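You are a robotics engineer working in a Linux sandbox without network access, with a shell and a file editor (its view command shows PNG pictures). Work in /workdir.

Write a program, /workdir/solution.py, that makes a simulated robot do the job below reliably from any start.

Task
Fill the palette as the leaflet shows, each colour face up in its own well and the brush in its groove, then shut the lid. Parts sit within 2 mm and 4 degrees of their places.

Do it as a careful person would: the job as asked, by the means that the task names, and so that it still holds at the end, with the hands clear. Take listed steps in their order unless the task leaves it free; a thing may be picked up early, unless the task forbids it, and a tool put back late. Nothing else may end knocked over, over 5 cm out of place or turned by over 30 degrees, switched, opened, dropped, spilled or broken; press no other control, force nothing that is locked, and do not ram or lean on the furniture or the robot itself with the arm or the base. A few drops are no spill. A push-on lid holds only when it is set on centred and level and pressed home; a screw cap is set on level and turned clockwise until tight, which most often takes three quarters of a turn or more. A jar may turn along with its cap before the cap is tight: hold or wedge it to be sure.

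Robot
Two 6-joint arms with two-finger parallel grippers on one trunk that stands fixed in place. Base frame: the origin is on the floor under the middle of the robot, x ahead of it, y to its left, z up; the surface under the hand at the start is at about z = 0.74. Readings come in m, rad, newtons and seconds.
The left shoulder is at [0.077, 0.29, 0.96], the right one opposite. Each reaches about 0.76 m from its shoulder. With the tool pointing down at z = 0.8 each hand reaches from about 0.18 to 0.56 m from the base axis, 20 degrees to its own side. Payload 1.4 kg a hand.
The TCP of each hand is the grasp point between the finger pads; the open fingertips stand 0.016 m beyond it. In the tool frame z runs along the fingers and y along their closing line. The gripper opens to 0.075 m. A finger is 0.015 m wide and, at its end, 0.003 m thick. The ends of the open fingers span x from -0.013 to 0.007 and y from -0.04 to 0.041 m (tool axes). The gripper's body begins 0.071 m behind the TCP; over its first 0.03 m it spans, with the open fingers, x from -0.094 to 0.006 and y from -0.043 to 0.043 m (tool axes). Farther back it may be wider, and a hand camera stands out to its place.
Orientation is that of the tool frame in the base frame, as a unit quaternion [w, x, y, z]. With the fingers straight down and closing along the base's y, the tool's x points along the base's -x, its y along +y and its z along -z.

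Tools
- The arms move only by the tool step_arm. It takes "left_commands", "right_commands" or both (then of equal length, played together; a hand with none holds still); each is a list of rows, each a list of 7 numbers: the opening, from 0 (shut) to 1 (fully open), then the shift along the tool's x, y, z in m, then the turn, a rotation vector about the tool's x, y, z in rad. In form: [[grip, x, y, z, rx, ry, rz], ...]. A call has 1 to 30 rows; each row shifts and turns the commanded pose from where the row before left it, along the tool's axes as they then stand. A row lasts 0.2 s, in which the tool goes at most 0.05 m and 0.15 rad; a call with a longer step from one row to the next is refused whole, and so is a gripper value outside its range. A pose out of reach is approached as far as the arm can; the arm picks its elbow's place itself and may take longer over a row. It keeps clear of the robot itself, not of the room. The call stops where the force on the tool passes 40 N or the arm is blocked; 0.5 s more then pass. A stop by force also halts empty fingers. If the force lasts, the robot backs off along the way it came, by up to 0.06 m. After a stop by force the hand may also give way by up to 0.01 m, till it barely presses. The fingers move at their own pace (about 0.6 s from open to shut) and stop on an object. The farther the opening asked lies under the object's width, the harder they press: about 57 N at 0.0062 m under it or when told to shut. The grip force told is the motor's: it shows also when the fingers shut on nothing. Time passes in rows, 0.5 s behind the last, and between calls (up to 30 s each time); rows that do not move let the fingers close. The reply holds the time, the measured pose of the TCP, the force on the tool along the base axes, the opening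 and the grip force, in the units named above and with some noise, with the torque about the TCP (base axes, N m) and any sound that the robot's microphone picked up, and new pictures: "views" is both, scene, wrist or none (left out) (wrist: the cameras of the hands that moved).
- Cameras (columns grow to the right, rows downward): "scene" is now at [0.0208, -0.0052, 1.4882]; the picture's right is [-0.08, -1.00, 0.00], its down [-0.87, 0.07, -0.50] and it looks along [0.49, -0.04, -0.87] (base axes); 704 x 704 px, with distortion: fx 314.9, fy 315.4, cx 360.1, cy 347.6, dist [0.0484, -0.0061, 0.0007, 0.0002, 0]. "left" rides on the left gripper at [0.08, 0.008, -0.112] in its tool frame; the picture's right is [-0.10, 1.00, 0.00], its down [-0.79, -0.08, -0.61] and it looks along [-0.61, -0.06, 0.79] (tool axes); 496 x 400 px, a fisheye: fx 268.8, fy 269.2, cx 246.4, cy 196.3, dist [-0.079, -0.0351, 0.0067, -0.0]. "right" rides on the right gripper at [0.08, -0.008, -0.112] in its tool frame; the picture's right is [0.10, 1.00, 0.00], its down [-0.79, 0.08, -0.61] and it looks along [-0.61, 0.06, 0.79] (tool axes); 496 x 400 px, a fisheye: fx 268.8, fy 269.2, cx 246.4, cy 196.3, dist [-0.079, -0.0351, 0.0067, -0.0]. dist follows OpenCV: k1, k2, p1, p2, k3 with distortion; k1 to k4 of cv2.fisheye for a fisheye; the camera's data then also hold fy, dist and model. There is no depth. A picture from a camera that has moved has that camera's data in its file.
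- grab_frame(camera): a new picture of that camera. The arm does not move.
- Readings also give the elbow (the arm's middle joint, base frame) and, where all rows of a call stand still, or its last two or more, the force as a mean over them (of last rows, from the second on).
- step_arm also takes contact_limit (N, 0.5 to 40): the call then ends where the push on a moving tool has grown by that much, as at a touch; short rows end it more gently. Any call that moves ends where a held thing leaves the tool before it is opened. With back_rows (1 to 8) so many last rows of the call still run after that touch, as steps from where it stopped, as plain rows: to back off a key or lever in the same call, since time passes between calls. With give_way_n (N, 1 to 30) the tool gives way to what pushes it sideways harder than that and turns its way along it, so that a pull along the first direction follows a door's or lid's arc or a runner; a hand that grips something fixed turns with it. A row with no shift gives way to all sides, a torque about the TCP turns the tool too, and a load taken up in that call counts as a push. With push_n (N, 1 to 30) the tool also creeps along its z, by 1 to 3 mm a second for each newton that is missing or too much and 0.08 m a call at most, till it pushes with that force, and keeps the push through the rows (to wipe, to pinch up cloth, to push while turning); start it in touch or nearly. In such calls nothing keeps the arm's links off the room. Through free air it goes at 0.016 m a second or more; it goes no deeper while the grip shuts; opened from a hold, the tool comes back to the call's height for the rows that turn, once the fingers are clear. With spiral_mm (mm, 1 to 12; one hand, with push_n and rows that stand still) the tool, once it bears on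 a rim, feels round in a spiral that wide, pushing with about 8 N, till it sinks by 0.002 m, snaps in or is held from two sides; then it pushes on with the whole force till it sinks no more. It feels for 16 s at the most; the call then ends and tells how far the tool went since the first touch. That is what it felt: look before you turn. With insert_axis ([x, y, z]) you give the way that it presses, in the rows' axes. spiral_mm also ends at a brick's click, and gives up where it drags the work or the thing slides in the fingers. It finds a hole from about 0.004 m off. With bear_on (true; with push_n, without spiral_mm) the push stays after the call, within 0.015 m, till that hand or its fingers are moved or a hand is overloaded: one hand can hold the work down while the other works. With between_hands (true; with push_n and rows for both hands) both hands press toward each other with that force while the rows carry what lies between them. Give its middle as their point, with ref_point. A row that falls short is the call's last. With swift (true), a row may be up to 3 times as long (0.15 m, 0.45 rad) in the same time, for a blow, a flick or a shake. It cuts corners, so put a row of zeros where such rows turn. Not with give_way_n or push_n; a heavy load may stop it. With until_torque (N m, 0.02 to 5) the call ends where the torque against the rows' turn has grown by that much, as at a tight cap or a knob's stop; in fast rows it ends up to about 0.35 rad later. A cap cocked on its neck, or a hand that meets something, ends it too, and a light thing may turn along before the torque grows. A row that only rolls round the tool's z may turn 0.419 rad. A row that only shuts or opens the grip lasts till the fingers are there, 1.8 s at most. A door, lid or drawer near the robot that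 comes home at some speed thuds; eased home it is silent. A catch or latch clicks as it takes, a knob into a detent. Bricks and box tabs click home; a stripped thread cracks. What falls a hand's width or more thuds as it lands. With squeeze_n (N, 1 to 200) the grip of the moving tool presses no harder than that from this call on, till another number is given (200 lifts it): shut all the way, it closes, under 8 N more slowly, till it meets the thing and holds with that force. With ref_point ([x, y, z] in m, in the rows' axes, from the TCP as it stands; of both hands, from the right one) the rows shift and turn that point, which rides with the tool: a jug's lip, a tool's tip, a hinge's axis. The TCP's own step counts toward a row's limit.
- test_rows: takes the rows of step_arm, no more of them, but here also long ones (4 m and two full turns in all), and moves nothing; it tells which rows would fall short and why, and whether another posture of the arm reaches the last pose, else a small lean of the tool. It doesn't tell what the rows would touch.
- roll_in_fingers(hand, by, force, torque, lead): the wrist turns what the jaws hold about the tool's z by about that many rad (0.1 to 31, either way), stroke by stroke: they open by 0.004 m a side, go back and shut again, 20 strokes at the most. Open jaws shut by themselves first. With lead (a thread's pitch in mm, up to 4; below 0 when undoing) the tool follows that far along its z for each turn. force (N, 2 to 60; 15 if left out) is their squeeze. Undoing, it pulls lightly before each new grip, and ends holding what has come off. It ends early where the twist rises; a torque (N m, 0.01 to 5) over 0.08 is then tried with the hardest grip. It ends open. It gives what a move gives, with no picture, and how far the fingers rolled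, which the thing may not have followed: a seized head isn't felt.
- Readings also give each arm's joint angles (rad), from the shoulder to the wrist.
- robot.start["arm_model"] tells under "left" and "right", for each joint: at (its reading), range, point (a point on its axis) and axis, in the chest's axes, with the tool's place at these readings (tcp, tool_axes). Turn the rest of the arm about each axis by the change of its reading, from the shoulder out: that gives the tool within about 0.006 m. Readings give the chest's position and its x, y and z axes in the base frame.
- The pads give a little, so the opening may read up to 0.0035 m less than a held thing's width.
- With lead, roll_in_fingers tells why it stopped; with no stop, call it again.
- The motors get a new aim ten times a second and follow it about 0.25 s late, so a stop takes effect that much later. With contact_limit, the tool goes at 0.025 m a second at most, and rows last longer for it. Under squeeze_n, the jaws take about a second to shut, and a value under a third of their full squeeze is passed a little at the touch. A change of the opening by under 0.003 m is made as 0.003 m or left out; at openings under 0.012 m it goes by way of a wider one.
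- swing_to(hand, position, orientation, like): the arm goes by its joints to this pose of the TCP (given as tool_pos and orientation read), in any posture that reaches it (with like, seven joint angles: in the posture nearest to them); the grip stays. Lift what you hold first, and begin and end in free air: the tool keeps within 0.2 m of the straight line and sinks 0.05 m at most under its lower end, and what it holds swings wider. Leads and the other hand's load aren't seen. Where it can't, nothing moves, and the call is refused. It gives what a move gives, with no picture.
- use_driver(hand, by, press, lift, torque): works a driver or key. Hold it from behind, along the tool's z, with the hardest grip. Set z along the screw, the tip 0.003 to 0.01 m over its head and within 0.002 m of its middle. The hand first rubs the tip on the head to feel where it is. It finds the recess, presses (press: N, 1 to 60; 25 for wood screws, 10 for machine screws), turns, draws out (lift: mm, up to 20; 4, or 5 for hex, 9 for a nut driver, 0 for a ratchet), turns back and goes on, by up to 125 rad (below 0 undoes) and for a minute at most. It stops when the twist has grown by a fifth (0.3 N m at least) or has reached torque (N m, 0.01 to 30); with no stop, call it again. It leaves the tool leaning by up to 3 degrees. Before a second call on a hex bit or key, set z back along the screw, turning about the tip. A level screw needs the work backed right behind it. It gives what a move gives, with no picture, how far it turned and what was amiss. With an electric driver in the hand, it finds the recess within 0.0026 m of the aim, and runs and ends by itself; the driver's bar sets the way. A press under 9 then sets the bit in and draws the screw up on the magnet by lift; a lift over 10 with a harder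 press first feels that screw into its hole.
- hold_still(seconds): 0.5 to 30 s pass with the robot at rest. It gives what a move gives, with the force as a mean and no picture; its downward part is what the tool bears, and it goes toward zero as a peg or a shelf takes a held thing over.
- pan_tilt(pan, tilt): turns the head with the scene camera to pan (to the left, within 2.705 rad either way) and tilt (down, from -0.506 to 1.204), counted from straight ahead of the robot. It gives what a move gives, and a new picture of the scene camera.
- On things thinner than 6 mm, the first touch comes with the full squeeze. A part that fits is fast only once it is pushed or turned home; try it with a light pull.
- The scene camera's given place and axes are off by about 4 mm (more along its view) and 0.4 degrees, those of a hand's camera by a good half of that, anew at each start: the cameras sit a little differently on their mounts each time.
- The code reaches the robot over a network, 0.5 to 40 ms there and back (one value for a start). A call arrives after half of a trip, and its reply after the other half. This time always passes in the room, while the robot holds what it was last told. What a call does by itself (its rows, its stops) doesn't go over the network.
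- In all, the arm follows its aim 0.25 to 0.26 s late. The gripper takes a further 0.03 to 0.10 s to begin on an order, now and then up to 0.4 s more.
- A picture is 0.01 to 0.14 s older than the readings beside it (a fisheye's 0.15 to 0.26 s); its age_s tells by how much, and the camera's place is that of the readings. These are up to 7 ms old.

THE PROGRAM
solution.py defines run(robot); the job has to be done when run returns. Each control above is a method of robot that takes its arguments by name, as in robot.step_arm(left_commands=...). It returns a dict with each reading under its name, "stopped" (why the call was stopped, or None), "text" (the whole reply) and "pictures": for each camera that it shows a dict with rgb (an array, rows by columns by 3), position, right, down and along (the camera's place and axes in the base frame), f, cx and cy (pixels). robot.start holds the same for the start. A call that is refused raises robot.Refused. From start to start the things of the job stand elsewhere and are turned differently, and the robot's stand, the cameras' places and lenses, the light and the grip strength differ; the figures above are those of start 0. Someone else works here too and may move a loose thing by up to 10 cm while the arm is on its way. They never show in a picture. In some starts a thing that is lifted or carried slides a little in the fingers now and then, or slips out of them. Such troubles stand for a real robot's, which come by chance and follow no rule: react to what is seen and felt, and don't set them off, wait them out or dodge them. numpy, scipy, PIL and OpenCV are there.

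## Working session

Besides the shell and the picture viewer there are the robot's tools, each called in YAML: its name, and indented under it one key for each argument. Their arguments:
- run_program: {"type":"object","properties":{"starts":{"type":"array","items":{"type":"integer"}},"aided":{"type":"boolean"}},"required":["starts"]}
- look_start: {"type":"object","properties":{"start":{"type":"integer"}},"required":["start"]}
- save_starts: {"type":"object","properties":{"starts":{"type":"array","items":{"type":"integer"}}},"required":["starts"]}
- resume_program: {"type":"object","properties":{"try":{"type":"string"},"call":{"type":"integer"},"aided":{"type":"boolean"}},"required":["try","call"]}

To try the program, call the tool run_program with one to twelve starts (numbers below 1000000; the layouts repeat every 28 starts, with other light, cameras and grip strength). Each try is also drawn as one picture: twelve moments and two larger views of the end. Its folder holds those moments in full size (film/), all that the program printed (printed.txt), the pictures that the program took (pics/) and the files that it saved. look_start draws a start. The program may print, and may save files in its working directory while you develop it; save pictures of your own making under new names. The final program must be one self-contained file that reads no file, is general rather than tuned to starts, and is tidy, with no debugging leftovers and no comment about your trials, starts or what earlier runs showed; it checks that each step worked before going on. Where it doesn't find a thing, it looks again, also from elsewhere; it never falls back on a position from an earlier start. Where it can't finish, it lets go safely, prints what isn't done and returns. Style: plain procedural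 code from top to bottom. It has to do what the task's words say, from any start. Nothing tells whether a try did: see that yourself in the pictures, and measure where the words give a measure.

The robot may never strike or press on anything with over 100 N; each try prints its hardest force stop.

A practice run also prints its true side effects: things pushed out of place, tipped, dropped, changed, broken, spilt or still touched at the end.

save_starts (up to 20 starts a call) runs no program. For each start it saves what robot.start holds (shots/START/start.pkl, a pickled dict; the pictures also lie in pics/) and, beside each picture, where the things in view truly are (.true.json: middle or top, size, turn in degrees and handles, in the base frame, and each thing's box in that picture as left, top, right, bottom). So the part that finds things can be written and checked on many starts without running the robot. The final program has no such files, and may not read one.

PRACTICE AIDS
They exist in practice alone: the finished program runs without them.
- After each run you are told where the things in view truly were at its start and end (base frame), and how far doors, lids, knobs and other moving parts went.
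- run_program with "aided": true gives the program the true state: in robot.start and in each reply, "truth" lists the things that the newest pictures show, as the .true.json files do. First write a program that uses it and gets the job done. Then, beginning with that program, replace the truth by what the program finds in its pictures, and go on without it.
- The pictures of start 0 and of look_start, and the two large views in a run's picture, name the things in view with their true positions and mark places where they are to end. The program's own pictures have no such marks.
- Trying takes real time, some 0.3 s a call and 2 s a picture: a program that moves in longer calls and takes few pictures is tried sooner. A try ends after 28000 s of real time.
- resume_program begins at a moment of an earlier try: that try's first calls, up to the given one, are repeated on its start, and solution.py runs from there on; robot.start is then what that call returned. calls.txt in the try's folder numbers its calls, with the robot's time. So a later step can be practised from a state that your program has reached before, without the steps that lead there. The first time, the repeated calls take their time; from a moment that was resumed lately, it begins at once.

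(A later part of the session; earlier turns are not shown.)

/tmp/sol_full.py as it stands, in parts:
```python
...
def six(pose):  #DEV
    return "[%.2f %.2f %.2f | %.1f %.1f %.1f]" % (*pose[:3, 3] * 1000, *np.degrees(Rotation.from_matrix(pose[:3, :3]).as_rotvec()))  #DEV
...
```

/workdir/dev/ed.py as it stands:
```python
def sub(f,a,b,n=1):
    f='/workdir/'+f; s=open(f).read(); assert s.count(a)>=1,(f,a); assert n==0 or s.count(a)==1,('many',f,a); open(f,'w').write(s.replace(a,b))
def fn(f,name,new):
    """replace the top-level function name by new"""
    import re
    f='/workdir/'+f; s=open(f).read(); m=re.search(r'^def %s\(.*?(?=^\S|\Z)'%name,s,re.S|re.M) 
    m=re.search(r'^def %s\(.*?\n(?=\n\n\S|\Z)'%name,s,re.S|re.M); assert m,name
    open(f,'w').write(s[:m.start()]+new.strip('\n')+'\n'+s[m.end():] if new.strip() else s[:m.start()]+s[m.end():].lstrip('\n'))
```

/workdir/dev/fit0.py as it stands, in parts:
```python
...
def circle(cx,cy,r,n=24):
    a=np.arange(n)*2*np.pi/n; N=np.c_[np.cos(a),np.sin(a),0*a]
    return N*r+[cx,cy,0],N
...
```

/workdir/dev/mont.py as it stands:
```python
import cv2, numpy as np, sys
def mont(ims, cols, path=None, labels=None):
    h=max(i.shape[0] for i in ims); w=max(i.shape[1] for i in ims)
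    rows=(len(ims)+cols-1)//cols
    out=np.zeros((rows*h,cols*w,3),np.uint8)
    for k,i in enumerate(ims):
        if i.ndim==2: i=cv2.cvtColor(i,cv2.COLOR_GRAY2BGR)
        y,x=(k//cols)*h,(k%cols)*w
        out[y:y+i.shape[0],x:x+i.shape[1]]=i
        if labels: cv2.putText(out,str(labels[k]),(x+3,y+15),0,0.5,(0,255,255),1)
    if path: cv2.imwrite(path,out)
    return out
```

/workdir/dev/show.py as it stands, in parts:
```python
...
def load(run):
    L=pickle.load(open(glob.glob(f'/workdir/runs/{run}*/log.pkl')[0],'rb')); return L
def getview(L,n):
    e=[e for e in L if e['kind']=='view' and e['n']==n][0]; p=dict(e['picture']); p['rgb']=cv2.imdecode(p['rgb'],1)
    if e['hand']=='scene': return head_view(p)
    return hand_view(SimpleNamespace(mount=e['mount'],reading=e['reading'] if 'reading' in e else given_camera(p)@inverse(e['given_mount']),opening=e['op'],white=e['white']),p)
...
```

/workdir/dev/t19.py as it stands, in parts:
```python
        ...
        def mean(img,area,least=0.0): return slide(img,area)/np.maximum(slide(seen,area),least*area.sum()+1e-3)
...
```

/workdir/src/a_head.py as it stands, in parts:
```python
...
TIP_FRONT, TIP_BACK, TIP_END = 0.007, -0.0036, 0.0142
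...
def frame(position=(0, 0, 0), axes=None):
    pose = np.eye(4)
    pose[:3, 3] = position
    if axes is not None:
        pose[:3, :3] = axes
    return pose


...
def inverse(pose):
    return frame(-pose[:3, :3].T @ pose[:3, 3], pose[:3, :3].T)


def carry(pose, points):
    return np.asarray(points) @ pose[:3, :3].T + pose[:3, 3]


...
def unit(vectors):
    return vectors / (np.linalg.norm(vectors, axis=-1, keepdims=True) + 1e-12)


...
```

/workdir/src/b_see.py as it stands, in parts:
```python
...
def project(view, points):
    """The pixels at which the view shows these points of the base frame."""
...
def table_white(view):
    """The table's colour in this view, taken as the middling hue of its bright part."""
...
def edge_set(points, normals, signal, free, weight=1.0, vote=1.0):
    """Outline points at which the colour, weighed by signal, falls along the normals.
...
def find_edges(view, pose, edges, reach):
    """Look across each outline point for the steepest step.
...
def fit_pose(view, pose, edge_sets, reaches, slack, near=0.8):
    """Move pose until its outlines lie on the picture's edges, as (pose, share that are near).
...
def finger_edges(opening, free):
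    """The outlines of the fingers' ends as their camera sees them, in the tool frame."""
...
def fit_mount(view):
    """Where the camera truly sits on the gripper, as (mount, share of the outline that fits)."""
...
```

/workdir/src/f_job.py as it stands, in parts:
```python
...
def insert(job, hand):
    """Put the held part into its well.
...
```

```bash
cd /workdir; cat src/b_see.py
```

```text
# ---------------------------------------------------------------- cameras

def given_camera(picture):
    axes = np.array([picture["right"], picture["down"], picture["along"]], float).T
    u, _, v = np.linalg.svd(axes)
    return frame(picture["position"], u @ v)


def project(view, points):
    """The pixels at which the view shows these points of the base frame."""
    lens = view.picture
    k = lens["dist"]
    x, y, z = carry(inverse(view.camera), points).T
    if lens.get("model") == "fisheye":
        radius = np.hypot(x, y) + 1e-12
        angle = np.minimum(np.arctan2(radius, z), 1.3)
        scale = angle * np.polyval([k[3], k[2], k[1], k[0], 1], angle ** 2) / radius
        u, v = x * scale, y * scale
    else:
        x, y = x / np.maximum(z, 0.05), y / np.maximum(z, 0.05)
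        r2 = np.minimum(x * x + y * y, 4.0)
        scale = np.polyval([k[4], k[1], k[0], 1], r2)
        u = x * scale + 2 * k[2] * x * y + k[3] * (r2 + 2 * x * x)
        v = y * scale + 2 * k[3] * x * y + k[2] * (r2 + 2 * y * y)
    return np.c_[lens["f"] * u + lens["cx"], lens.get("fy", lens["f"]) * v + lens["cy"]]


def sample(image, pixels):
    pixels = pixels.astype(np.float32)
    return cv2.remap(image, pixels[..., 0], pixels[..., 1], cv2.INTER_LINEAR)


def top_view(view, middle, half, pitch):
    """The picture laid onto the level plane through middle: columns along x, rows along y."""
    xs = middle[0] + np.arange(-half[0], half[0], pitch)
    ys = middle[1] + np.arange(-half[1], half[1], pitch)
    pixels = project(view, box_points(xs, ys, [middle[2]])).reshape(len(ys), len(xs), 2)
    return sample(view.rgb, pixels), (sample(view.free, pixels) > 0.99).astype(np.float32), xs, ys


def table_white(view):
    """The table's colour in this view, taken as the middling hue of its bright part."""
    top, seen, _, _ = top_view(view, (0.42, 0.0, TABLE_Z), (0.24, 0.5), 0.005)
    colours = top[seen > 0]
    level = colours.mean(1)
    plain = np.ptp(colours, axis=1) < 0.35 * level
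    bright = plain & (level >= np.percentile(level[plain], 45))
    unclipped = bright & (colours.max(1) < 250)
    use = unclipped if unclipped.sum() > 0.1 * bright.sum() else bright
    return np.median(colours[use] / level[use, None], 0) * np.median(level[bright])


def head_view(picture):
    rgb = picture["rgb"].astype(np.float32)
    view = SimpleNamespace(picture=picture, camera=given_camera(picture), rgb=rgb,
                           free=np.ones(rgb.shape[:2], np.float32), near=False)
    view.rgb = rgb / table_white(view).astype(np.float32)
    return view


def blank_out(free, view, points, margin):
    """Mark what a convex body with these corners hides."""
    hull = cv2.convexHull(np.round(project(view, points) * 8).astype(np.int32))
    cv2.fillConvexPoly(free, hull, 0, shift=3)
    cv2.polylines(free, [hull], True, 0, 2 * margin, shift=3)


def finger_thickness(back):
    return np.interp(back, [0, 0.02, 0.034, 0.08], [0.0022, 0.006, 0.0105, 0.028])


def finger_rear(back):
    return np.interp(back, [0, 0.02, 0.07, 0.08], [TIP_BACK, -0.0205, -0.075, -0.075])


def finger_points(opening, side, backs):
    """Corners of a finger's sections, so far back from its end, in the tool frame."""
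    return np.vstack([box_points([TIP_FRONT, finger_rear(back)],
                                 side * (opening / 2 + np.array([0, finger_thickness(back)])),
                                 [TIP_END - back]) for back in backs])


def hand_view(hand, picture):
    """A hand camera's picture, placed by its calibrated mount, with the gripper masked."""
    tool, opening = hand.reading, hand.opening
    rgb = picture["rgb"].astype(np.float32) / hand.white
    view = SimpleNamespace(picture=picture, camera=tool @ hand.mount, tool=tool, rgb=rgb,
                           opening=opening, near=True)
    rows, columns = np.indices(rgb.shape[:2])
    in_lens = np.hypot(columns - picture["cx"], rows - picture["cy"]) < 0.86 * picture["f"]
    view.free = in_lens.astype(np.float32)
    for side in (-1, 1):
        for backs in ((0, 0.02), (0.02, 0.034), (0.034, 0.055, 0.08)):
            blank_out(view.free, view, carry(tool, finger_points(opening, side, backs)), 1)
    body = box_points([-0.094, 0.008], np.linspace(-0.07, 0.07, 5), [-0.064, -0.13])
    blank_out(view.free, view, carry(tool, body), 2)
    return view


def body_points(shape):
    rim = outline(shape, shape.half)[0] if shape is ROUND else box_points(
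        [-shape.half[0], shape.half[0]], [-shape.half[1], shape.half[1]], [0])
    top = shape.height if shape is BRUSH else 0.0
    return np.vstack([rim + UP * top, rim - UP * shape.height])


# ---------------------------------------------------------------- finding things roughly

def hue_and_saturation(rgb):
    rgb = np.asarray(rgb, np.float32)
    a = rgb[..., 0] - (rgb[..., 1] + rgb[..., 2]) / 2
    b = 0.866 * (rgb[..., 1] - rgb[..., 2])
    return np.degrees(np.arctan2(b, a)), np.hypot(a, b) / (rgb.mean(-1) + 0.02)


def likeness(view, rgb, part):
    """From 0 to 1, how much each pixel looks like the part's colour."""
    hue, saturation = hue_and_saturation(rgb)
    own_hue, own_saturation = hue_and_saturation(part.colour)
    level = rgb.mean(-1) / np.mean(part.colour)
    if part.name == "cream":
        warm = (rgb[..., 0] - rgb[..., 2]) / (rgb.mean(-1) + 0.02)
        fits = np.interp(level, [0.55, 0.9], [0, 1]) * np.interp(warm, [-0.03, 0.08], [0.6, 1])
        if view.near:
            fits = np.maximum(0.7 * fits, np.interp(level, [0.25, 0.45], [0, 1]) * np.interp(warm, [0.04, 0.1], [0, 1]))
        return fits * np.interp(saturation, [0.3, 0.4], [1, 0])
    fits = np.interp(abs(wrap(hue - own_hue, 360)), [10, 19], [1, 0])
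    fits *= np.interp(saturation / own_saturation, [0.35, 0.6, 1.9, 2.5], [0, 1, 1, 0])
    if view.near:
        return fits * np.interp(level * saturation / own_saturation, [0.15, 0.55], [0, 1])
    return fits * np.interp(level, [0.5, 0.7, 1.35, 1.7], [0.15, 1, 1, 0])


def stencil_grid(radius, pitch, yaw):
    steps = np.arange(-int(radius / pitch) - 1, int(radius / pitch) + 2) * pitch
    x, y = np.meshgrid(steps, steps)
    return x * np.cos(yaw) + y * np.sin(yaw), y * np.cos(yaw) - x * np.sin(yaw)


def slide(image, stencil):
    return cv2.filter2D(image.astype(np.float32), -1, stencil.astype(np.float32),
                        borderType=cv2.BORDER_CONSTANT)


def seen_mean(image, seen, area, least):
    """The image's mean over what is seen of the sliding area; it fades where less than the share least is."""
    return slide(image, area) / np.maximum(slide(seen, area), least * area.sum())


def framed(top, seen, face, x, y):
    """From 0 to 1, how clearly an even oblong is brighter than its rim on all four sides."""
    level = np.log(top.mean(-1) + 0.05) * seen
    core = covers(OBLONG, np.subtract(face, 0.003), x, y)
    inside = seen_mean(level, seen, core, 0.01)
    spread = np.sqrt(np.maximum(seen_mean(level ** 2, seen, core, 0.01) - inside ** 2, 0))
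    sides = [(sign * across > face[axis]) & (sign * across < face[axis] + 0.005) & (abs(along) < face[1 - axis])
             for axis, (across, along) in enumerate(((x, y), (y, x))) for sign in (-1, 1)]
    steps = np.maximum([inside * seen_mean(seen, seen, side, 0.3) - seen_mean(level, seen, side, 0.3)
                        for side in sides], 0)
    step = np.sqrt(steps.min(0) * steps.mean(0))
    return step / (step + 0.01 + 10 * spread)


def spot_part(view, part, middle, half, yaws, doubt):
    """Best match of the part's shape and colour near middle, less doubt(x, y), as (score, pose)."""
    shape = part.shape
    pitch = 0.0015 if view.near else 0.002
    border = shape.half[0] + 0.01
    top, seen, xs, ys = top_view(view, middle, np.add(half, border), pitch)
    like = likeness(view, top, part) * seen
    outside = (abs(xs - middle[0]) > half[0]) | (abs(ys - middle[1]) > half[1])[:, None]
    handicap = outside + doubt(*np.meshgrid(xs, ys))
    best = (0.0, None)
    for yaw in ([0.0] if shape is ROUND else yaws):
        x, y = stencil_grid(np.hypot(*shape.face) + 0.012, pitch, yaw)
        around = covers(shape, np.add(shape.face, 0.008), x, y)
        around &= ~covers(shape, np.add(shape.face, 0.002), x, y)
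        inside = seen_mean(like, seen, covers(shape, np.subtract(shape.face, 0.001), x, y), 0.6)
        score = inside - seen_mean(like, seen, around, 0.3)
        if part.name == "cream":  # On a white ground only its outline may show.
            score = np.maximum(score, np.minimum(2 * inside, 1) * framed(top, seen, shape.face, x, y))
        score = cv2.GaussianBlur(score, (0, 0), 0.7) - handicap
        row, column = np.unravel_index(score.argmax(), score.shape)
        if score[row, column] > best[0]:
            best = (score[row, column], flat_frame(xs[column], ys[row], middle[2], yaw))
    return best


def spot_case(view, parts, middle, half, yaws, free=None):
    """Best correlation with a drawing of the case as it should be now, as (score, pose)."""
    pitch = 0.003
    masked = SimpleNamespace(**{**vars(view), "free": view.free if free is None else free})
    top, seen, xs, ys = top_view(masked, middle, np.add(half, 0.13), pitch)
    top = cv2.split(top * seen[..., None])
    squares = sum(channel ** 2 for channel in top)
    allowed = (abs(xs - middle[0]) <= half[0]) & (abs(ys - middle[1]) <= half[1])[:, None]
    best = (0.0, None)
    for yaw in yaws:
        x, y = stencil_grid(np.hypot(*CASE_HALF), pitch, yaw)
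        area = covers(OBLONG, CASE_HALF, x, y)
        drawing = np.ones(x.shape + (3,)) * CASE_COLOUR
        for part in parts:
            dx, dy = x - part.well[0], y - part.well[1]
            drawing[covers(part.shape, part.shape.well, dx, dy)] = WELL_COLOUR
            if part.placed:
                drawing[covers(part.shape, part.shape.face, dx, dy)] = part.colour
            if part.loose:
                area &= ~covers(part.shape, np.add(part.shape.well, 0.004), dx, dy)
        drawing = cv2.split(cv2.GaussianBlur(drawing, (0, 0), 0.7) * area[..., None])
        count = np.maximum(slide(seen, area), 1)
        shared = 0
        spread_top = slide(squares, area)
        spread_drawing = slide(seen, sum(channel ** 2 for channel in drawing))
        for real, drawn in zip(top, drawing):
            sum_real, sum_drawn = slide(real, area), slide(seen, drawn)
            shared = shared + slide(real, drawn) - sum_real * sum_drawn / count
            spread_top -= sum_real ** 2 / count
            spread_drawing -= sum_drawn ** 2 / count
        score = shared / np.sqrt(np.maximum(spread_top, 1) * np.maximum(spread_drawing, 1))
        score *= allowed * np.minimum(count / (0.45 * area.sum()), 1)
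        row, column = np.unravel_index(score.argmax(), score.shape)
        if score[row, column] > best[0]:
            best = (score[row, column], flat_frame(xs[column], ys[row], middle[2], yaw))
    return best


def free_spots(view, case, part):
    """Bare places on the table on which the part stands out, the best first, and their costs."""
    top, _, xs, ys = top_view(view, (0.38, 0, TABLE_Z), (0.19, 0.38), 0.004)
    top = cv2.medianBlur(top, 5)
    size = int(2 * (part.shape.half[0] + 0.025) / 0.004)
    window = cv2.getStructuringElement(cv2.MORPH_ELLIPSE, (size, size))
    busy = (cv2.dilate(top, window) - cv2.erode(top, window)).max(-1)
    x, y = np.meshgrid(xs, ys)
    from_case = abs(carry(inverse(case.pose), np.stack([x, y, 0 * x], -1))[..., :2]) - CASE_HALF
    costs = 12 * busy + 3 * likeness(SimpleNamespace(near=True), top, part) + 0.3 * hue_and_saturation(top)[1]
    costs += 100 * np.maximum(0.06 + part.shape.half[0] - from_case.max(-1), 0)
    costs += 100 * np.maximum(abs(x - 0.34) - 0.055, 0) + (y / 0.2) ** 2
    spots, costs = np.c_[x[::4, ::4].ravel(), y[::4, ::4].ravel()], costs[::4, ::4].ravel()
    best = np.argsort(costs)[:70]
    return spots[best], costs[best]


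def clutter(view, part, tools, width):
    """For each pose of the tool, how much the ground under its open fingers differs from the rest."""
    def colours(points):
        return sample(view.rgb, project(view, points)[None])[0]

    ring = outline(part.shape, np.add(part.shape.half, 0.01))[0]
    ground = np.median(colours(carry(part.pose, ring)), 0)
    outward = width / 2 + np.array([0.006, 0.008, 0.010, 0.012])
    feet = box_points([-0.005, 0.002, 0.009], np.r_[-outward, outward], [TIP[2]])
    under = colours(np.vstack([carry(tool, feet) for tool in tools])).reshape(len(tools), -1, 3)
    return np.clip(abs(under - ground).max(-1) / ground.mean() - 0.08, 0, 0.25).mean(1)


# ---------------------------------------------------------------- fitting outlines

def edge_set(points, normals, signal, free, weight=1.0, vote=1.0):
    """Outline points at which the colour, weighed by signal, falls along the normals.

    Without a signal, any change of colour counts. The points pull at a fit with their
    weight, and count with their vote when it is judged.
    """
    return SimpleNamespace(points=points, normals=normals, signal=signal, free=free, weight=weight, vote=vote)


def find_edges(view, pose, edges, reach):
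    """Look across each outline point for the steepest step.

    Gives the points that the view shows, with the step's pixel, direction and weight.
    """
    points = carry(pose, edges.points)
    normals = edges.normals @ pose[:3, :3].T
    at = project(view, points)
    facing = np.where(abs(edges.normals[:, 2:]) < 1e-6, pose[:3, 2], points - view.camera[:3, 3])
    tangent = unit(project(view, points + 1e-4 * unit(np.cross(facing, normals))) - at)
    across = np.c_[tangent[:, 1], -tangent[:, 0]]
    across *= np.sign(((project(view, points + 1e-4 * normals) - at) * across).sum(1))[:, None]
    steps = np.arange(-reach - 1, reach + 1.01, 0.25)
    line = at[:, None] + steps[:, None] * across[:, None]
    profile = sum(sample(view.rgb, line + side * tangent[:, None]) for side in (-0.7, 0, 0.7)) / 3
    if edges.signal is None:
        fall = np.linalg.norm(np.sqrt(profile[:, :-6]) - np.sqrt(profile[:, 6:]), axis=2)
    else:
        fall = (profile[:, :-6] - profile[:, 6:]) @ edges.signal
    open_line = sample(edges.free, line)[:, 3:-3] > 0.5
    fall = fall * open_line
    steps = steps[3:-3]
    index = np.arange(len(at))
    peak = np.clip(fall.argmax(1), 1, len(steps) - 2)
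    before, top, after = (fall[index, peak + shift] for shift in (-1, 0, 1))
    fine = np.clip(0.5 * (before - after) / np.minimum(before - 2 * top + after, -1e-9), -1, 1)
    found = at + (steps[peak] + 0.25 * fine)[:, None] * across
    shown = open_line[:, abs(steps) <= 1].all(1)
    if not shown.any():
        return edges.points[shown], found[shown], across[shown], top[shown]
    strong = np.clip(top / max(np.percentile(top[shown], 75), 0.03) * 2 - 0.4, 0, 1)
    strong *= (top >= before) & (top >= after)
    return edges.points[shown], found[shown], across[shown], (strong * edges.weight)[shown]


def fit_pose(view, pose, edge_sets, reaches, slack, near=0.8):
    """Move pose until its outlines lie on the picture's edges, as (pose, share that are near).

    edge_sets(pose) lists the outlines. slack is the doubt of the first pose: shifts
    along and turns about its own axes.
    """
    first, stiffness, share = pose, 1 / np.square(slack), 0.0
    for reach in reaches:
        sets = edge_sets(pose)
        found = [find_edges(view, pose, edges, reach) for edges in sets]
        votes = np.repeat([edges.vote for edges in sets], [len(shown) for shown, *_ in found])
        points, pixels, across, strength = (np.concatenate(column) for column in zip(*found))
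        if np.count_nonzero(strength) < 8:
            return pose, 0.0
        for scale in np.array([0.5, 0.3, 0.2, 0.2]) * reach:
            at = project(view, carry(pose, points))
            miss = ((pixels - at) * across).sum(1)
            slope = np.array([((project(view, carry(pose, points + 1e-5 * axis)) - at) * across).sum(1)
                              for axis in np.eye(3)]).T / 1e-5
            slope = np.c_[slope, np.cross(points, slope)]
            weight = strength / (1 + (miss / scale) ** 2) ** 2 / (0.5 * reach) ** 2 / 0.3
            moved = inverse(first) @ pose
            moved = np.r_[moved[:3, 3], Rotation.from_matrix(moved[:3, :3]).as_rotvec()]
            step = np.linalg.solve(slope.T @ (slope * weight[:, None]) + np.diag(stiffness),
                                   slope.T @ (miss * weight) - stiffness * moved)
            pose = pose @ frame(step[:3], turn(step[3:]))
        share = np.average((abs(miss) < near) & (strength > 0), weights=votes)
    return pose, share


def colour_signal(part):
    """Weights of red, green and blue that tell the part's face from all greys."""
    if part.name == "cream":
        return np.array([0.8, 0.3, -1.0])
    return unit(np.array(part.colour) - np.mean(part.colour))


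def part_edges(view, part, pose, free, weight=1.0, by_colour=True):
    """The part's outlines in its own frame."""
    shape = part.shape
    if shape is not BRUSH:
        signal = colour_signal(part) if by_colour else None
        return [edge_set(*outline(shape, shape.face, 0.0015), signal, free, weight)]
    eye = carry(inverse(pose), view.camera[:3, 3])
    toward = unit(eye * [0, 1, 1])
    beside = np.cross([1, 0, 0], toward)
    radius, reach = shape.face[1], shape.face[0]
    along = np.outer(np.arange(-reach + 0.004, reach - 0.003, 0.002), [1, 0, 0])
    sets = [edge_set(along + side * radius * beside, np.tile(side * beside, (len(along), 1)),
                     colour_signal(part), free, weight) for side in (-1, 1)]
    arc = radius * np.array([np.cos(a) * toward + np.sin(a) * beside for a in np.linspace(-0.5, 0.5, 5)])
    for end in (-1, 1):
        sets.append(edge_set(arc + [end * reach, 0, 0], np.tile([end, 0.0, 0.0], (len(arc), 1)),
                             (0.1, -0.7, 0.9), free, 4 * weight))
    return sets


def loose_slack(shape, sway=0.05):
    """The doubt of a lying part's pose, whose tilt is good within sway."""
    return np.array([0.02, 0.02, 0.02, 1e-4 if shape is BRUSH else sway, sway, 1e-4 if shape is ROUND else 0.3])


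def held_slack(part, grasp):
    """The doubt of a held part's pose: it can only slide along the flat jaws and swing between them."""
    swing = 0.006 if part.name == "cream" else 0.05  # Its outline is too faint to tell its tilt.
    across = bool(grasp.turn)
    return np.r_[np.roll([0.005, 0.0005], across), 0.005, np.roll([0.005, swing], across), 0.005]


def fit_part(view, part, pose, reaches, slack, by_colour=True):
    return fit_pose(view, pose, lambda now: part_edges(view, part, now, view.free, 1.0, by_colour), reaches, slack)


def fit_case(view, parts, pose, reaches, free=None):
    """Fit the empty wells, the case's rim and, less trusted, the pans that are in."""
    free = view.free if free is None else free

    def edge_sets(now):
        beside_parts, sets = free.copy(), []
        for part in parts:
            if part.placed or part.loose:
                seat = seat_of(part)
                blank_out(beside_parts, view, carry(now @ seat, body_points(part.shape)), 1 + 3 * part.loose)
            if part.placed and part.shape is not BRUSH:
                for edges in part_edges(view, part, now @ seat, free, 0.1):
                    edges.points = carry(seat, edges.points)
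                    sets.append(edges)
        for part in parts:
            if not (part.placed or part.loose):
                points, normals = outline(part.shape, part.shape.well)
                sets.append(edge_set(points + [*part.well, 0], normals, (-0.4, -0.3, -0.3), beside_parts))
        rim = outline(OBLONG, CASE_HALF, 0.005)
        return sets + [edge_set(*rim, (0.7, -0.1, 0.2), beside_parts, 0.4, 0.3)]

    return fit_pose(view, pose, edge_sets, reaches, (0.02, 0.02, 0.02, 0.1, 0.1, 0.3), near=1.5)


def finger_edges(opening, free):
    """The outlines of the fingers' ends as their camera sees them, in the tool frame."""
    points, normals = [], []
    for side in (-1, 1):
        for back in np.arange(0.002, 0.034, 0.001):
            outer = np.polyval([253.6, -10.04, 0.288, 0.0022], back)
            points.append([TIP_FRONT, side * (opening / 2 + outer), TIP_END - back])
            normals.append([0, side, 0.2])
            if back < 0.02:
                points.append([np.polyval([8.9, -1, TIP_BACK], back), side * opening / 2, TIP_END - back])
                normals.append([0, -side, 0.01])
        for outer in (0.0008, 0.0011, 0.0014):
            points.append([TIP_FRONT, side * (opening / 2 + outer), TIP_END])
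            normals.append([0, 0, 1])
    return [edge_set(np.array(points), np.array(normals), (-0.4, -0.3, -0.3), free)]


def fit_mount(view):
    """Where the camera truly sits on the gripper, as (mount, share of the outline that fits)."""
    dark = SimpleNamespace(**{**vars(view), "rgb": np.log(view.rgb + 0.25)})
    edges = finger_edges(view.opening, np.ones_like(view.free))
    tool, share = fit_pose(dark, view.tool, lambda _: edges, (9, 7, 5, 3, 2, 1.5, 1.5),
                           (0.01, 0.01, 0.01, 0.001, 0.001, 0.001))
    return inverse(tool) @ view.camera, share
```

```bash
cd /workdir; python dev/show.py 042_start40 "[2,3,4,5,6,7,8,9]" 1 None x
```

```text
(no output)
```

View /workdir/view/a.png

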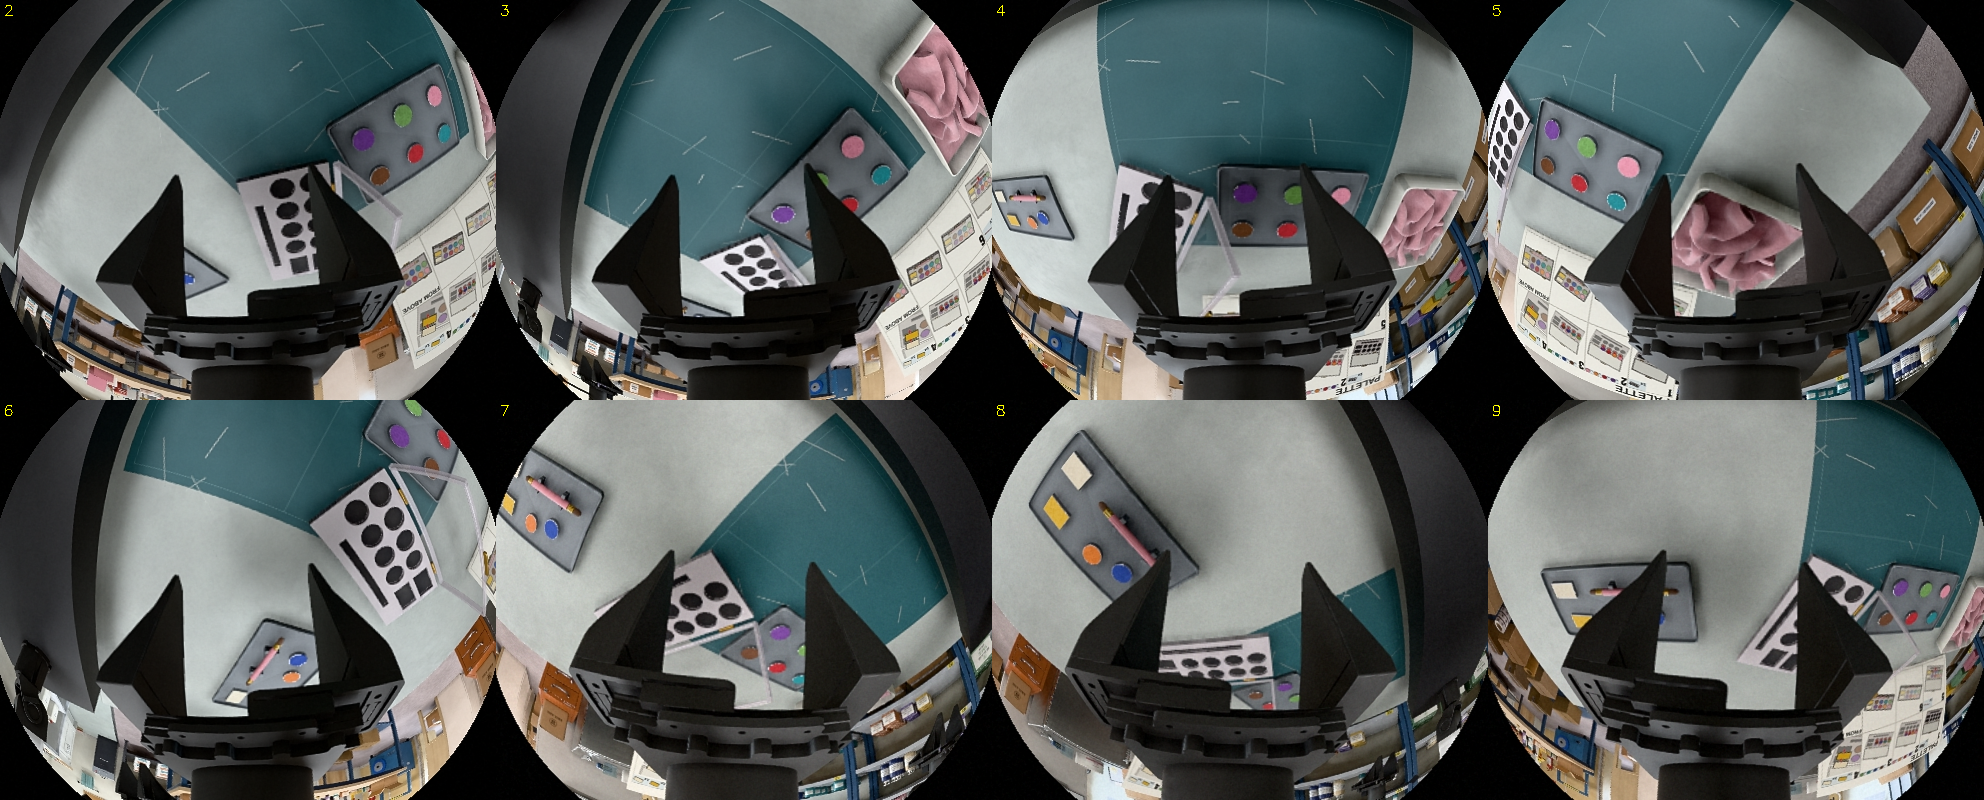

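```bash
cd /workdir; cat > dev/t_mount2.py <<'E'
import sys; sys.path.insert(0,'/workdir/dev')
from show import *
L=load(sys.argv[1]); ns=eval(sys.argv[2])
br=0; ims=[]
for n in ns:
    e=[e for e in L if e['kind']=='view' and e['n']==n][0]
    v=getview(L,n); v.camera=v.tool@e['given_mount']
    if n==ns[0]: w=table_white(SimpleNamespace(**{**vars(v),'rgb':v.picture['rgb'].astype(np.float32)}))
    v.rgb=br=np.maximum(br,v.picture['rgb'].astype(np.float32)/w.astype(np.float32))
    m,s=fit_mount(v); print(n,six(inverse(e['given_mount'])@m),s,v.opening,w, e['picture'].get('age_s'))
    z=5; im=cv2.resize(np.clip(br*150,0,255).astype(np.uint8)[...,::-1],None,fx=z,fy=z,interpolation=cv2.INTER_CUBIC)
    pts=finger_edges(v.opening,v.free)[0].points
    for mm,c in ((e['given_mount'],(0,255,0)),(m,(0,255,255))):
        vv=SimpleNamespace(**{**vars(v),'camera':v.tool@mm})
        for u in project(vv,carry(v.tool,pts)): cv2.circle(im,tuple(np.round(((u+.5)*z-.5)*8).astype(int)),10,c,-1,shift=3)
    ims.append(im[150*z:250*z,130*z:370*z])
mont([ims[0],ims[-1]],1,'/workdir/view/a.png',[ns[0],ns[-1]])
E
python dev/t_mount2.py 042_start40 "[2,3,4,5,6]"; grep -h "mount" runs/04[12]*/dev.txt | awk '{print $NF}' | sort | uniq -c | head -40
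```

```text
2 [0.60 -9.22 4.29 | 0.0 -0.0 -0.0] 0.25471698113207547 0.075 [175.53235 182.42368 179.95952] 0.183
3 [3.47 6.69 -6.17 | -0.0 0.0 -0.0] 0.2358490566037736 0.075 [175.53235 182.42368 179.95952] 0.179
4 [4.35 9.89 -3.31 | -0.0 0.0 -0.0] 0.16037735849056603 0.075 [175.53235 182.42368 179.95952] 0.167
5 [2.84 -1.06 -5.16 | -0.0 0.0 0.0] 0.33962264150943394 0.075 [175.53235 182.42368 179.95952] 0.186
6 [3.21 4.52 -3.40 | -0.0 0.0 0.0] 0.7830188679245284 0.075 [175.53235 182.42368 179.95952] 0.175
      1 0.16
      1 0.23
      1 0.24
      1 0.25
      1 0.31
      1 0.34
      1 0.46
      1 0.64
      1 0.69
      1 0.73
      1 0.75
      1 0.76
      1 0.77
      1 0.78
      1 0.79
      2 0.80
      1 0.81
      1 0.82
      3 0.83
      1 0.84
      1 0.85
      2 0.86
      4 0.87
      2 0.88
      3 0.89
      4 0.90
      5 0.91
      6 0.92
      3 0.93
      9 0.94
      5 0.95
      8 0.96
      6 0.97
      6 0.98
      8 0.99
     16 1.00
```

View /workdir/view/a.png

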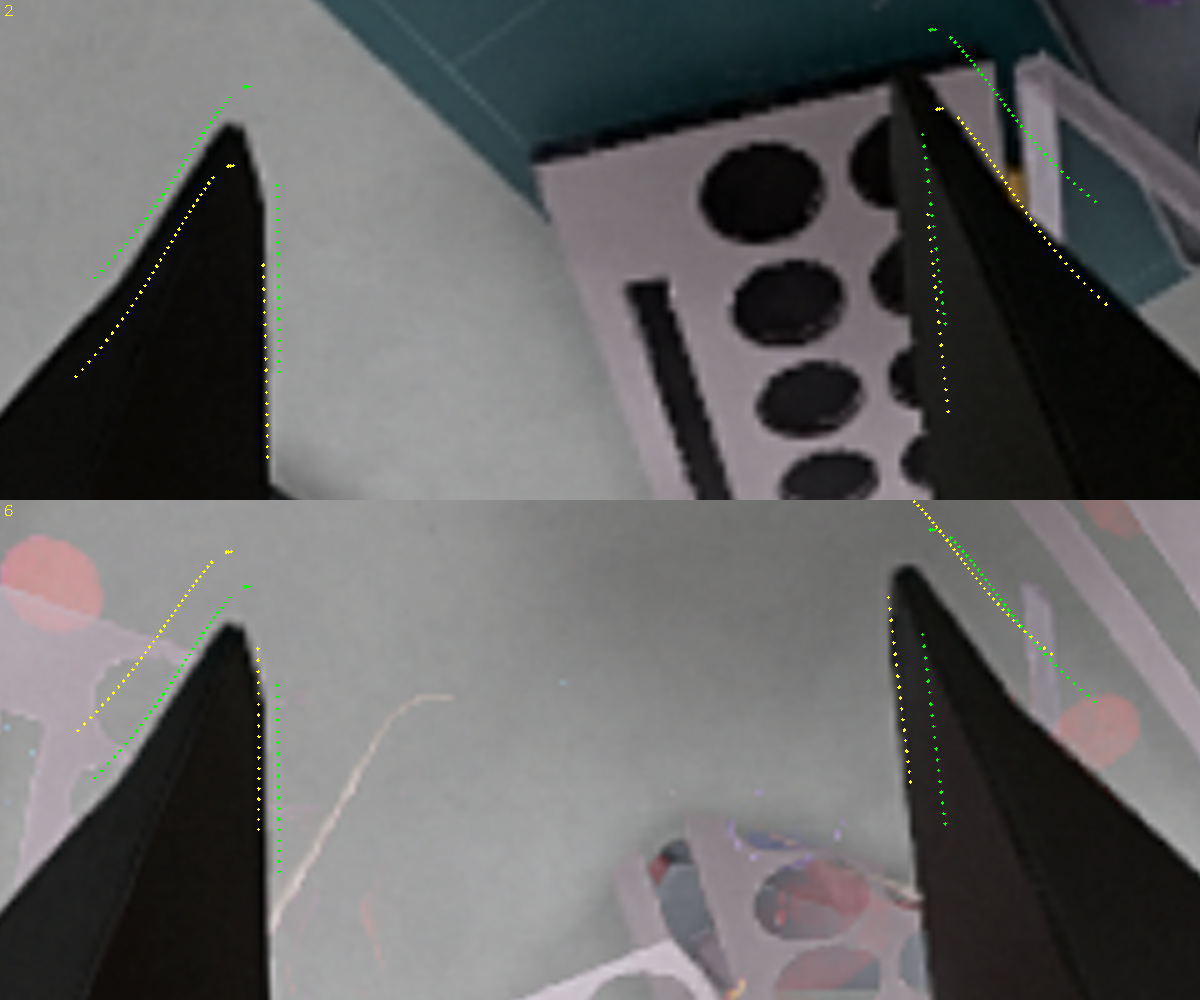

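```bash
cd /workdir; cat > dev/t_mount3.py <<'E'
import sys; sys.path.insert(0,'/workdir/dev')
from show import *
L=load('042_start40'); ns=[2,3,4,5,6]
br=0
for n in ns:
    e=[e for e in L if e['kind']=='view' and e['n']==n][0]
    v=getview(L,n); v.camera=v.tool@e['given_mount']
    if n==ns[0]: w=table_white(SimpleNamespace(**{**vars(v),'rgb':v.picture['rgb'].astype(np.float32)}))
    v.rgb=br=np.maximum(br,v.picture['rgb'].astype(np.float32)/w.astype(np.float32))
dark = SimpleNamespace(**{**vars(v), "rgb": np.log(v.rgb + 0.25)})
edges = finger_edges(v.opening, np.ones_like(v.free))
for k in range(1,8):
    tool, share = fit_pose(dark, v.tool, lambda _: edges, (9, 7, 5, 3, 2, 1.5, 1.5)[:k],(0.01, 0.01, 0.01, 0.001, 0.001, 0.001))
    print(k,six(inverse(v.tool)@tool),share)
p,px,ac,st=find_edges(dark,tool,edges[0],1.5)
print(st.round(2))
E
python dev/t_mount3.py; grep -h "mount" runs/0[23456]*/dev.txt | wc -l; for d in runs/0[234]*; do [ -f $d/dev.txt ] && for h in left right; do grep "mount $h" $d/dev.txt | tail -1 | sed "s|^|$d |"; done; done | awk '{gsub(/\[/,""); print $1,$4,$5,$6,$7,$NF}' | sort -k6 -n | head -30
```

```text
1 [-17.55 -2.97 -7.10 | 0.0 -0.0 0.0] 0.3867924528301887
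2 [-5.23 -2.92 -3.15 | 0.0 0.0 -0.0] 0.36792452830188677
3 [3.47 -3.07 6.43 | 0.0 0.0 -0.0] 0.8773584905660378
4 [-4.76 -3.15 4.24 | -0.0 0.0 0.0] 0.25471698113207547
5 [-13.01 -3.05 -4.56 | 0.0 -0.0 0.0] 0.7264150943396226
6 [-5.59 -3.06 -2.08 | 0.0 0.0 -0.0] 0.2641509433962264
7 [1.80 -3.08 5.45 | 0.0 0.0 -0.0] 0.7830188679245284
[0.   0.   0.   1.   0.   1.   0.   1.   0.   1.   0.   1.   0.   1.   0.   1.   0.   1.   0.   1.   0.   1.   0.   1.   0.   1.   0.   1.   0.   1.   0.   1.   0.   1.   0.   1.   0.   0.   0.
 0.   0.   0.   0.   0.   0.   0.   0.   0.   0.   0.   0.   0.   0.   0.   1.   0.   1.   0.   1.   0.   1.   0.   1.   0.   1.   0.   1.   0.   1.   0.   1.   0.   1.   0.   1.   0.   1.   0.
 1.   0.   1.   0.   1.   0.   1.   0.   1.   0.   1.   0.   0.   0.   0.   0.   0.   0.   0.   0.01 0.   0.   0.   0.   0.   0.   0.   0.  ]
751
runs/042_start40 left 3.21 4.52 -3.40 0.78
runs/030_start206 left 0.26 -0.19 -4.74 0.80
runs/024_start114 left 1.12 -0.81 -0.65 0.81
runs/041_start29 left 2.24 -2.22 3.54 0.81
runs/025_start140 left 0.53 -1.68 -1.73 0.82
runs/035_start234 left -3.25 -1.26 2.98 0.82
runs/021_start40 left 2.57 -4.26 -4.39 0.83
runs/040_start11 left 1.76 -1.25 -4.08 0.84
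runs/023_start11 left 1.73 -1.28 -4.03 0.85
runs/035_start235 left -1.12 0.48 -2.17 0.85
runs/041_start30 left 2.83 -0.07 -3.63 0.85
runs/035_start226 left -1.14 -1.72 0.53 0.86
runs/035_start228 left 0.27 -1.43 3.44 0.86
runs/042_start16 left -2.73 3.33 -1.00 0.86
runs/024_start129 left 3.10 1.08 4.15 0.87
runs/026_start170 left 2.16 2.14 0.46 0.87
runs/040_start16 left -2.71 3.40 -1.19 0.87
runs/041_start35 left 0.64 -2.46 -7.66 0.87
runs/033_start215 left -0.87 -0.78 -0.11 0.88
runs/026_start171 left 0.84 0.76 -1.57 0.89
runs/035_start232 left -0.27 -0.49 -3.07 0.89
runs/024_start120 left -1.74 -1.93 5.91 0.90
runs/024_start124 left 0.17 -2.50 -0.82 0.90
runs/025_start146 right 0.79 0.50 -4.63 0.90
runs/028_start116 left -0.85 -3.91 -2.65 0.90
runs/028_start171 left 0.85 0.72 -1.53 0.90
runs/033_start219 left -1.95 -3.01 2.06 0.90
runs/033_start222 left 0.86 2.46 6.15 0.90
runs/023_start22 left -0.37 -0.69 -3.63 0.91
runs/025_start159 left 0.86 -0.08 -1.35 0.91
```

```bash
cd /workdir; python - <<'E'
import sys; sys.path.insert(0,'dev')
from ed import *
fn('src/b_see.py','finger_edges','''def finger_edges(view):
    """The outlines of the fingers' ends as their camera sees them, in the tool frame."""
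    eye = carry(inverse(view.tool), view.camera[:3, 3])
    backs = np.arange(0.002, 0.034, 0.001)
    points, normals = [], []
    for side in (-1, 1):
        inner = side * view.opening / 2
        lines = (([[TIP_FRONT, inner + side * np.polyval([253.6, -10.04, 0.288, 0.0022], back), TIP_END - back]
                   for back in backs], (0, side, 0)),
                 ([[np.polyval([8.9, -1, TIP_BACK], back), inner, TIP_END - back] for back in backs[:18]], (0, -side, 0)),
                 ([[TIP_FRONT, inner + side * outer, TIP_END] for outer in (0.0008, 0.0011, 0.0014)], (0, 0, 1)))
        for line, outward in lines:
            across = unit(np.cross(np.gradient(line, axis=0), line - eye))
            points.extend(line)
            normals.extend(across * np.sign(across @ outward)[:, None])
    return [edge_set(np.array(points), np.array(normals), (-0.4, -0.3, -0.3), np.ones_like(view.free))]
''')
fn('src/b_see.py','fit_mount','''def fit_mount(view):
    """Where the camera truly sits on the gripper, as (mount, share of the outline that fits)."""
    dark = SimpleNamespace(**{**vars(view), "rgb": np.log(view.rgb + 0.25)})
    edges = finger_edges(view)
    fits = [fit_pose(dark, view.tool, lambda _: edges, (*reaches, 5, 3, 2, 1.5, 1.5), (0.01, 0.01, 0.01, 0.001, 0.001, 0.001))
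            for reaches in ((7,), (12, 8), (20, 12, 8))]
    tool, share = max(fits, key=lambda fit: fit[1])
    return inverse(tool) @ view.camera, share
''')
E
cat > dev/t_mount4.py <<'E'
import sys; sys.path.insert(0,'/workdir/dev')
from show import *
import re,os
from multiprocessing import Pool
def one(d):
    out=[]
    try: L=pickle.load(open(d+'/log.pkl','rb'))
    except Exception: return out
    txt=open(d+'/dev.txt').read()
    for h in ('left','right'):
        rows=re.findall(r'#(\d+) mount %s \[(\S+) (\S+) (\S+) .*\] (\S+)'%h,txt)
        if not rows: continue
        br=0; res=[]
        for i,r in enumerate(rows):
            n=int(r[0]); e=[e for e in L if e['kind']=='view' and e['n']==n][0]
            v=getview(L,n); v.camera=v.tool@e['given_mount']
            if i==0: w=table_white(SimpleNamespace(**{**vars(v),'rgb':v.picture['rgb'].astype(np.float32)}))
            v.rgb=br=np.maximum(br,v.picture['rgb'].astype(np.float32)/w.astype(np.float32))
            m,s=fit_mount(v); res.append(((inverse(e['given_mount'])@m)[:3,3]*1000,s))
        old=np.array(rows[-1][1:4],float)
        out.append((os.path.basename(d),h,old,float(rows[-1][4]),res))
    return out
if __name__=='__main__':
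    ds=[d for d in sorted(glob.glob('/workdir/runs/0[234]*_start*')) if os.path.exists(d+'/log.pkl') and os.path.exists(d+'/dev.txt')]
    with Pool(6) as p: R=sum(p.map(one,ds),[])
    pickle.dump(R,open('/tmp/mounts.pkl','wb'))
    print(len(R))
    sh=np.array([r[4][-1][1] for r in R]); print('new share pct',np.percentile(sh,[0,1,5,25,50]).round(2),'old',np.percentile([r[3] for r in R],[0,1,5,25,50]).round(2))
    d=np.array([r[4][-1][0]-r[2] for r in R]); print('diff mean',d.mean(0).round(2),'median',np.median(d,0).round(2),'sd',d.std(0).round(2))
    print('offset sd',np.std([r[4][-1][0] for r in R],0).round(2),'max',np.abs([r[4][-1][0] for r in R]).max(0).round(1))
    for r in sorted(R,key=lambda r:-np.abs(r[4][-1][0]-r[2]).max())[:14]+sorted(R,key=lambda r:r[4][-1][1])[:6]:
        print(r[0],r[1],r[2],r[3],' -> ',*['%s %.2f'%(a.round(1),s) for a,s in r[4]])
E
nproc; time python dev/t_mount4.py
```

```text
2
244
new share pct [0.83 0.87 0.9  0.96 0.99] old [0.78 0.81 0.86 0.93 0.97]
diff mean [ 0.03 -0.13  0.21] median [ 0.03 -0.05  0.1 ] sd [0.06 0.59 0.49]
offset sd [1.68 1.69 2.8 ] max [4.9 4.  8.6]
042_start40 left [ 3.21  4.52 -3.4 ] 0.78  ->  [ 2.4 -4.4 -3.1] 0.84 [ 2.4 -4.2 -3.5] 1.00 [ 2.4 -4.1 -3.5] 0.99 [ 2.5 -3.9 -3.9] 0.99 [ 2.5 -3.9 -3.8] 1.00
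024_start114 left [ 1.12 -0.81 -0.65] 0.81  ->  [ 1.  -2.2  2.1] 0.85 [ 1.1 -2.1  1.8] 0.91 [ 1.1 -1.9  1.7] 0.91 [ 1.1 -1.8  1.6] 0.94
035_start227 right [-1.29  0.41 -5.17] 0.93  ->  [-1.3 -0.2 -3.2] 0.85 [-1.2 -0.4 -3.4] 0.94 [-1.3 -0.4 -3.4] 0.93
025_start146 right [ 0.79  0.5  -4.63] 0.9  ->  [ 0.7 -0.  -3. ] 0.95 [ 0.8 -0.3 -2.9] 0.94 [ 0.8 -0.3 -3. ] 0.94
040_start11 left [ 1.76 -1.25 -4.08] 0.84  ->  [ 1.8 -1.9 -3. ] 0.93 [ 1.8 -2.2 -2.4] 0.91 [ 1.8 -2.1 -2.5] 0.93
041_start30 left [ 2.83 -0.07 -3.63] 0.85  ->  [ 2.9 -1.4 -1.4] 0.81 [ 2.9 -1.3 -1.5] 0.85 [ 2.9 -1.2 -1.6] 0.83 [ 2.9 -0.8 -2.1] 0.92
023_start11 left [ 1.73 -1.28 -4.03] 0.85  ->  [ 1.8 -2.1 -2.7] 0.92 [ 1.8 -2.3 -2.4] 0.90 [ 1.8 -2.1 -2.6] 0.92
041_start237 left [-3.28 -0.94  0.32] 0.91  ->  [-3.3 -2.   2.3] 0.84 [-3.2 -1.8  1.9] 0.93 [-3.2 -1.6  1.7] 0.93
025_start159 left [ 0.86 -0.08 -1.35] 0.91  ->  [ 0.9 -0.9  0.4] 0.75 [ 0.9 -0.9  0.5] 0.90 [ 0.9 -0.6  0.1] 0.96
027_start159 left [ 0.86 -0.07 -1.3 ] 0.93  ->  [ 0.9 -0.9  0.4] 0.76 [ 0.9 -0.9  0.4] 0.90 [ 1.  -0.6  0. ] 0.96
025_start167 right [2.99 2.13 2.66] 0.98  ->  [3.  2.  3.3] 0.99 [3.  1.6 3.7] 0.96 [3.  1.5 4. ] 0.94
042_start237 left [-3.3  -0.97  0.39] 0.94  ->  [-3.3 -1.9  2.3] 0.85 [-3.2 -1.7  1.7] 0.93 [-3.2 -1.6  1.7] 0.93
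020_start53 right [0.16 0.18 1.45] 0.95  ->  [0.1 0.5 0.9] 0.88 [ 0.3 -0.4  2.7] 0.92 [ 0.3 -0.5  2.7] 0.94
035_start226 left [-1.14 -1.72  0.53] 0.86  ->  [-1.2 -2.7  2.4] 0.73 [-1.1 -2.5  2.1] 0.92 [-1.2 -2.2  1.9] 0.93 [-1.1 -2.2  1.8] 1.00
030_start206 left [ 0.26 -0.19 -4.74] 0.8  ->  [ 0.3 -0.3 -4.5] 0.82 [ 0.3 -0.3 -4.5] 0.81 [ 0.3 -0.2 -4.7] 0.83
025_start140 left [ 0.53 -1.68 -1.73] 0.82  ->  [ 0.6 -3.3  1.2] 0.75 [ 0.6 -3.3  1.2] 0.75 [ 0.5 -3.2  1.3] 0.75 [ 0.5 -1.9 -1.3] 0.87
026_start171 left [ 0.84  0.76 -1.57] 0.89  ->  [ 1.   0.3 -0.8] 0.86 [ 0.9  0.2 -0.7] 0.86 [ 0.9  0.3 -0.7] 0.87
033_start215 left [-0.87 -0.78 -0.11] 0.88  ->  [-0.8 -1.9  2. ] 0.75 [-0.8 -1.9  2.1] 0.76 [-0.9 -1.9  2.2] 0.74 [-0.8 -0.7 -0.4] 0.87
040_start2 left [ 3.12 -3.59 -0.89] 0.96  ->  [ 1.2 -5.2  7.4] 0.59 [ 3.2 -4.  -0.1] 0.92 [ 3.1 -4.   0. ] 0.87
041_start29 left [ 2.24 -2.22  3.54] 0.81  ->  [ 2.2 -2.9  5. ] 0.83 [ 2.2 -2.7  4.5] 0.88 [ 2.2 -2.7  4.6] 0.88
real	0m43.884s
user	1m15.635s
sys	0m7.542s
```

```bash
cd /workdir; cat > dev/t_mount5.py <<'E'
import sys; sys.path.insert(0,'/workdir/dev')
from show import *
import re
ims=[]
for run,h in (('033_start215','left'),('024_start114','left'),('035_start227','right')):
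    L=load(run); txt=open(f'/workdir/runs/{run}/dev.txt').read()
    rows=re.findall(r'#(\d+) mount %s \[(\S+) (\S+) (\S+) .*\] (\S+)'%h,txt); br=0
    for i,r in enumerate(rows):
        n=int(r[0]); e=[e for e in L if e['kind']=='view' and e['n']==n][0]
        v=getview(L,n); v.camera=v.tool@e['given_mount']
        if i==0: w=table_white(SimpleNamespace(**{**vars(v),'rgb':v.picture['rgb'].astype(np.float32)}))
        v.rgb=br=np.maximum(br,v.picture['rgb'].astype(np.float32)/w.astype(np.float32))
    m,s=fit_mount(v); old=e['given_mount']@frame(np.array(r[1:4],float)/1000)
    z=9; im=cv2.resize(np.clip(np.sqrt(br)*200,0,255).astype(np.uint8)[...,::-1],None,fx=z,fy=z,interpolation=cv2.INTER_CUBIC)
    pts=finger_edges(v)[0].points
    for mm,c in ((old,(0,0,255)),(m,(0,255,0))):
        vv=SimpleNamespace(**{**vars(v),'camera':v.tool@mm})
        for u in project(vv,carry(v.tool,pts)): cv2.circle(im,tuple(np.round(((u+.5)*z-.5)*8).astype(int)),10,c,-1,shift=3)
    y0=150 if h=='left' else 145
    ims.append(np.hstack([im[y0*z:(y0+62)*z,135*z:200*z],im[y0*z:(y0+62)*z,295*z:360*z]]))
mont(ims,1,'/workdir/view/a.png',[0,1,2])
E
python dev/t_mount5.py
```

```text
(no output)
```

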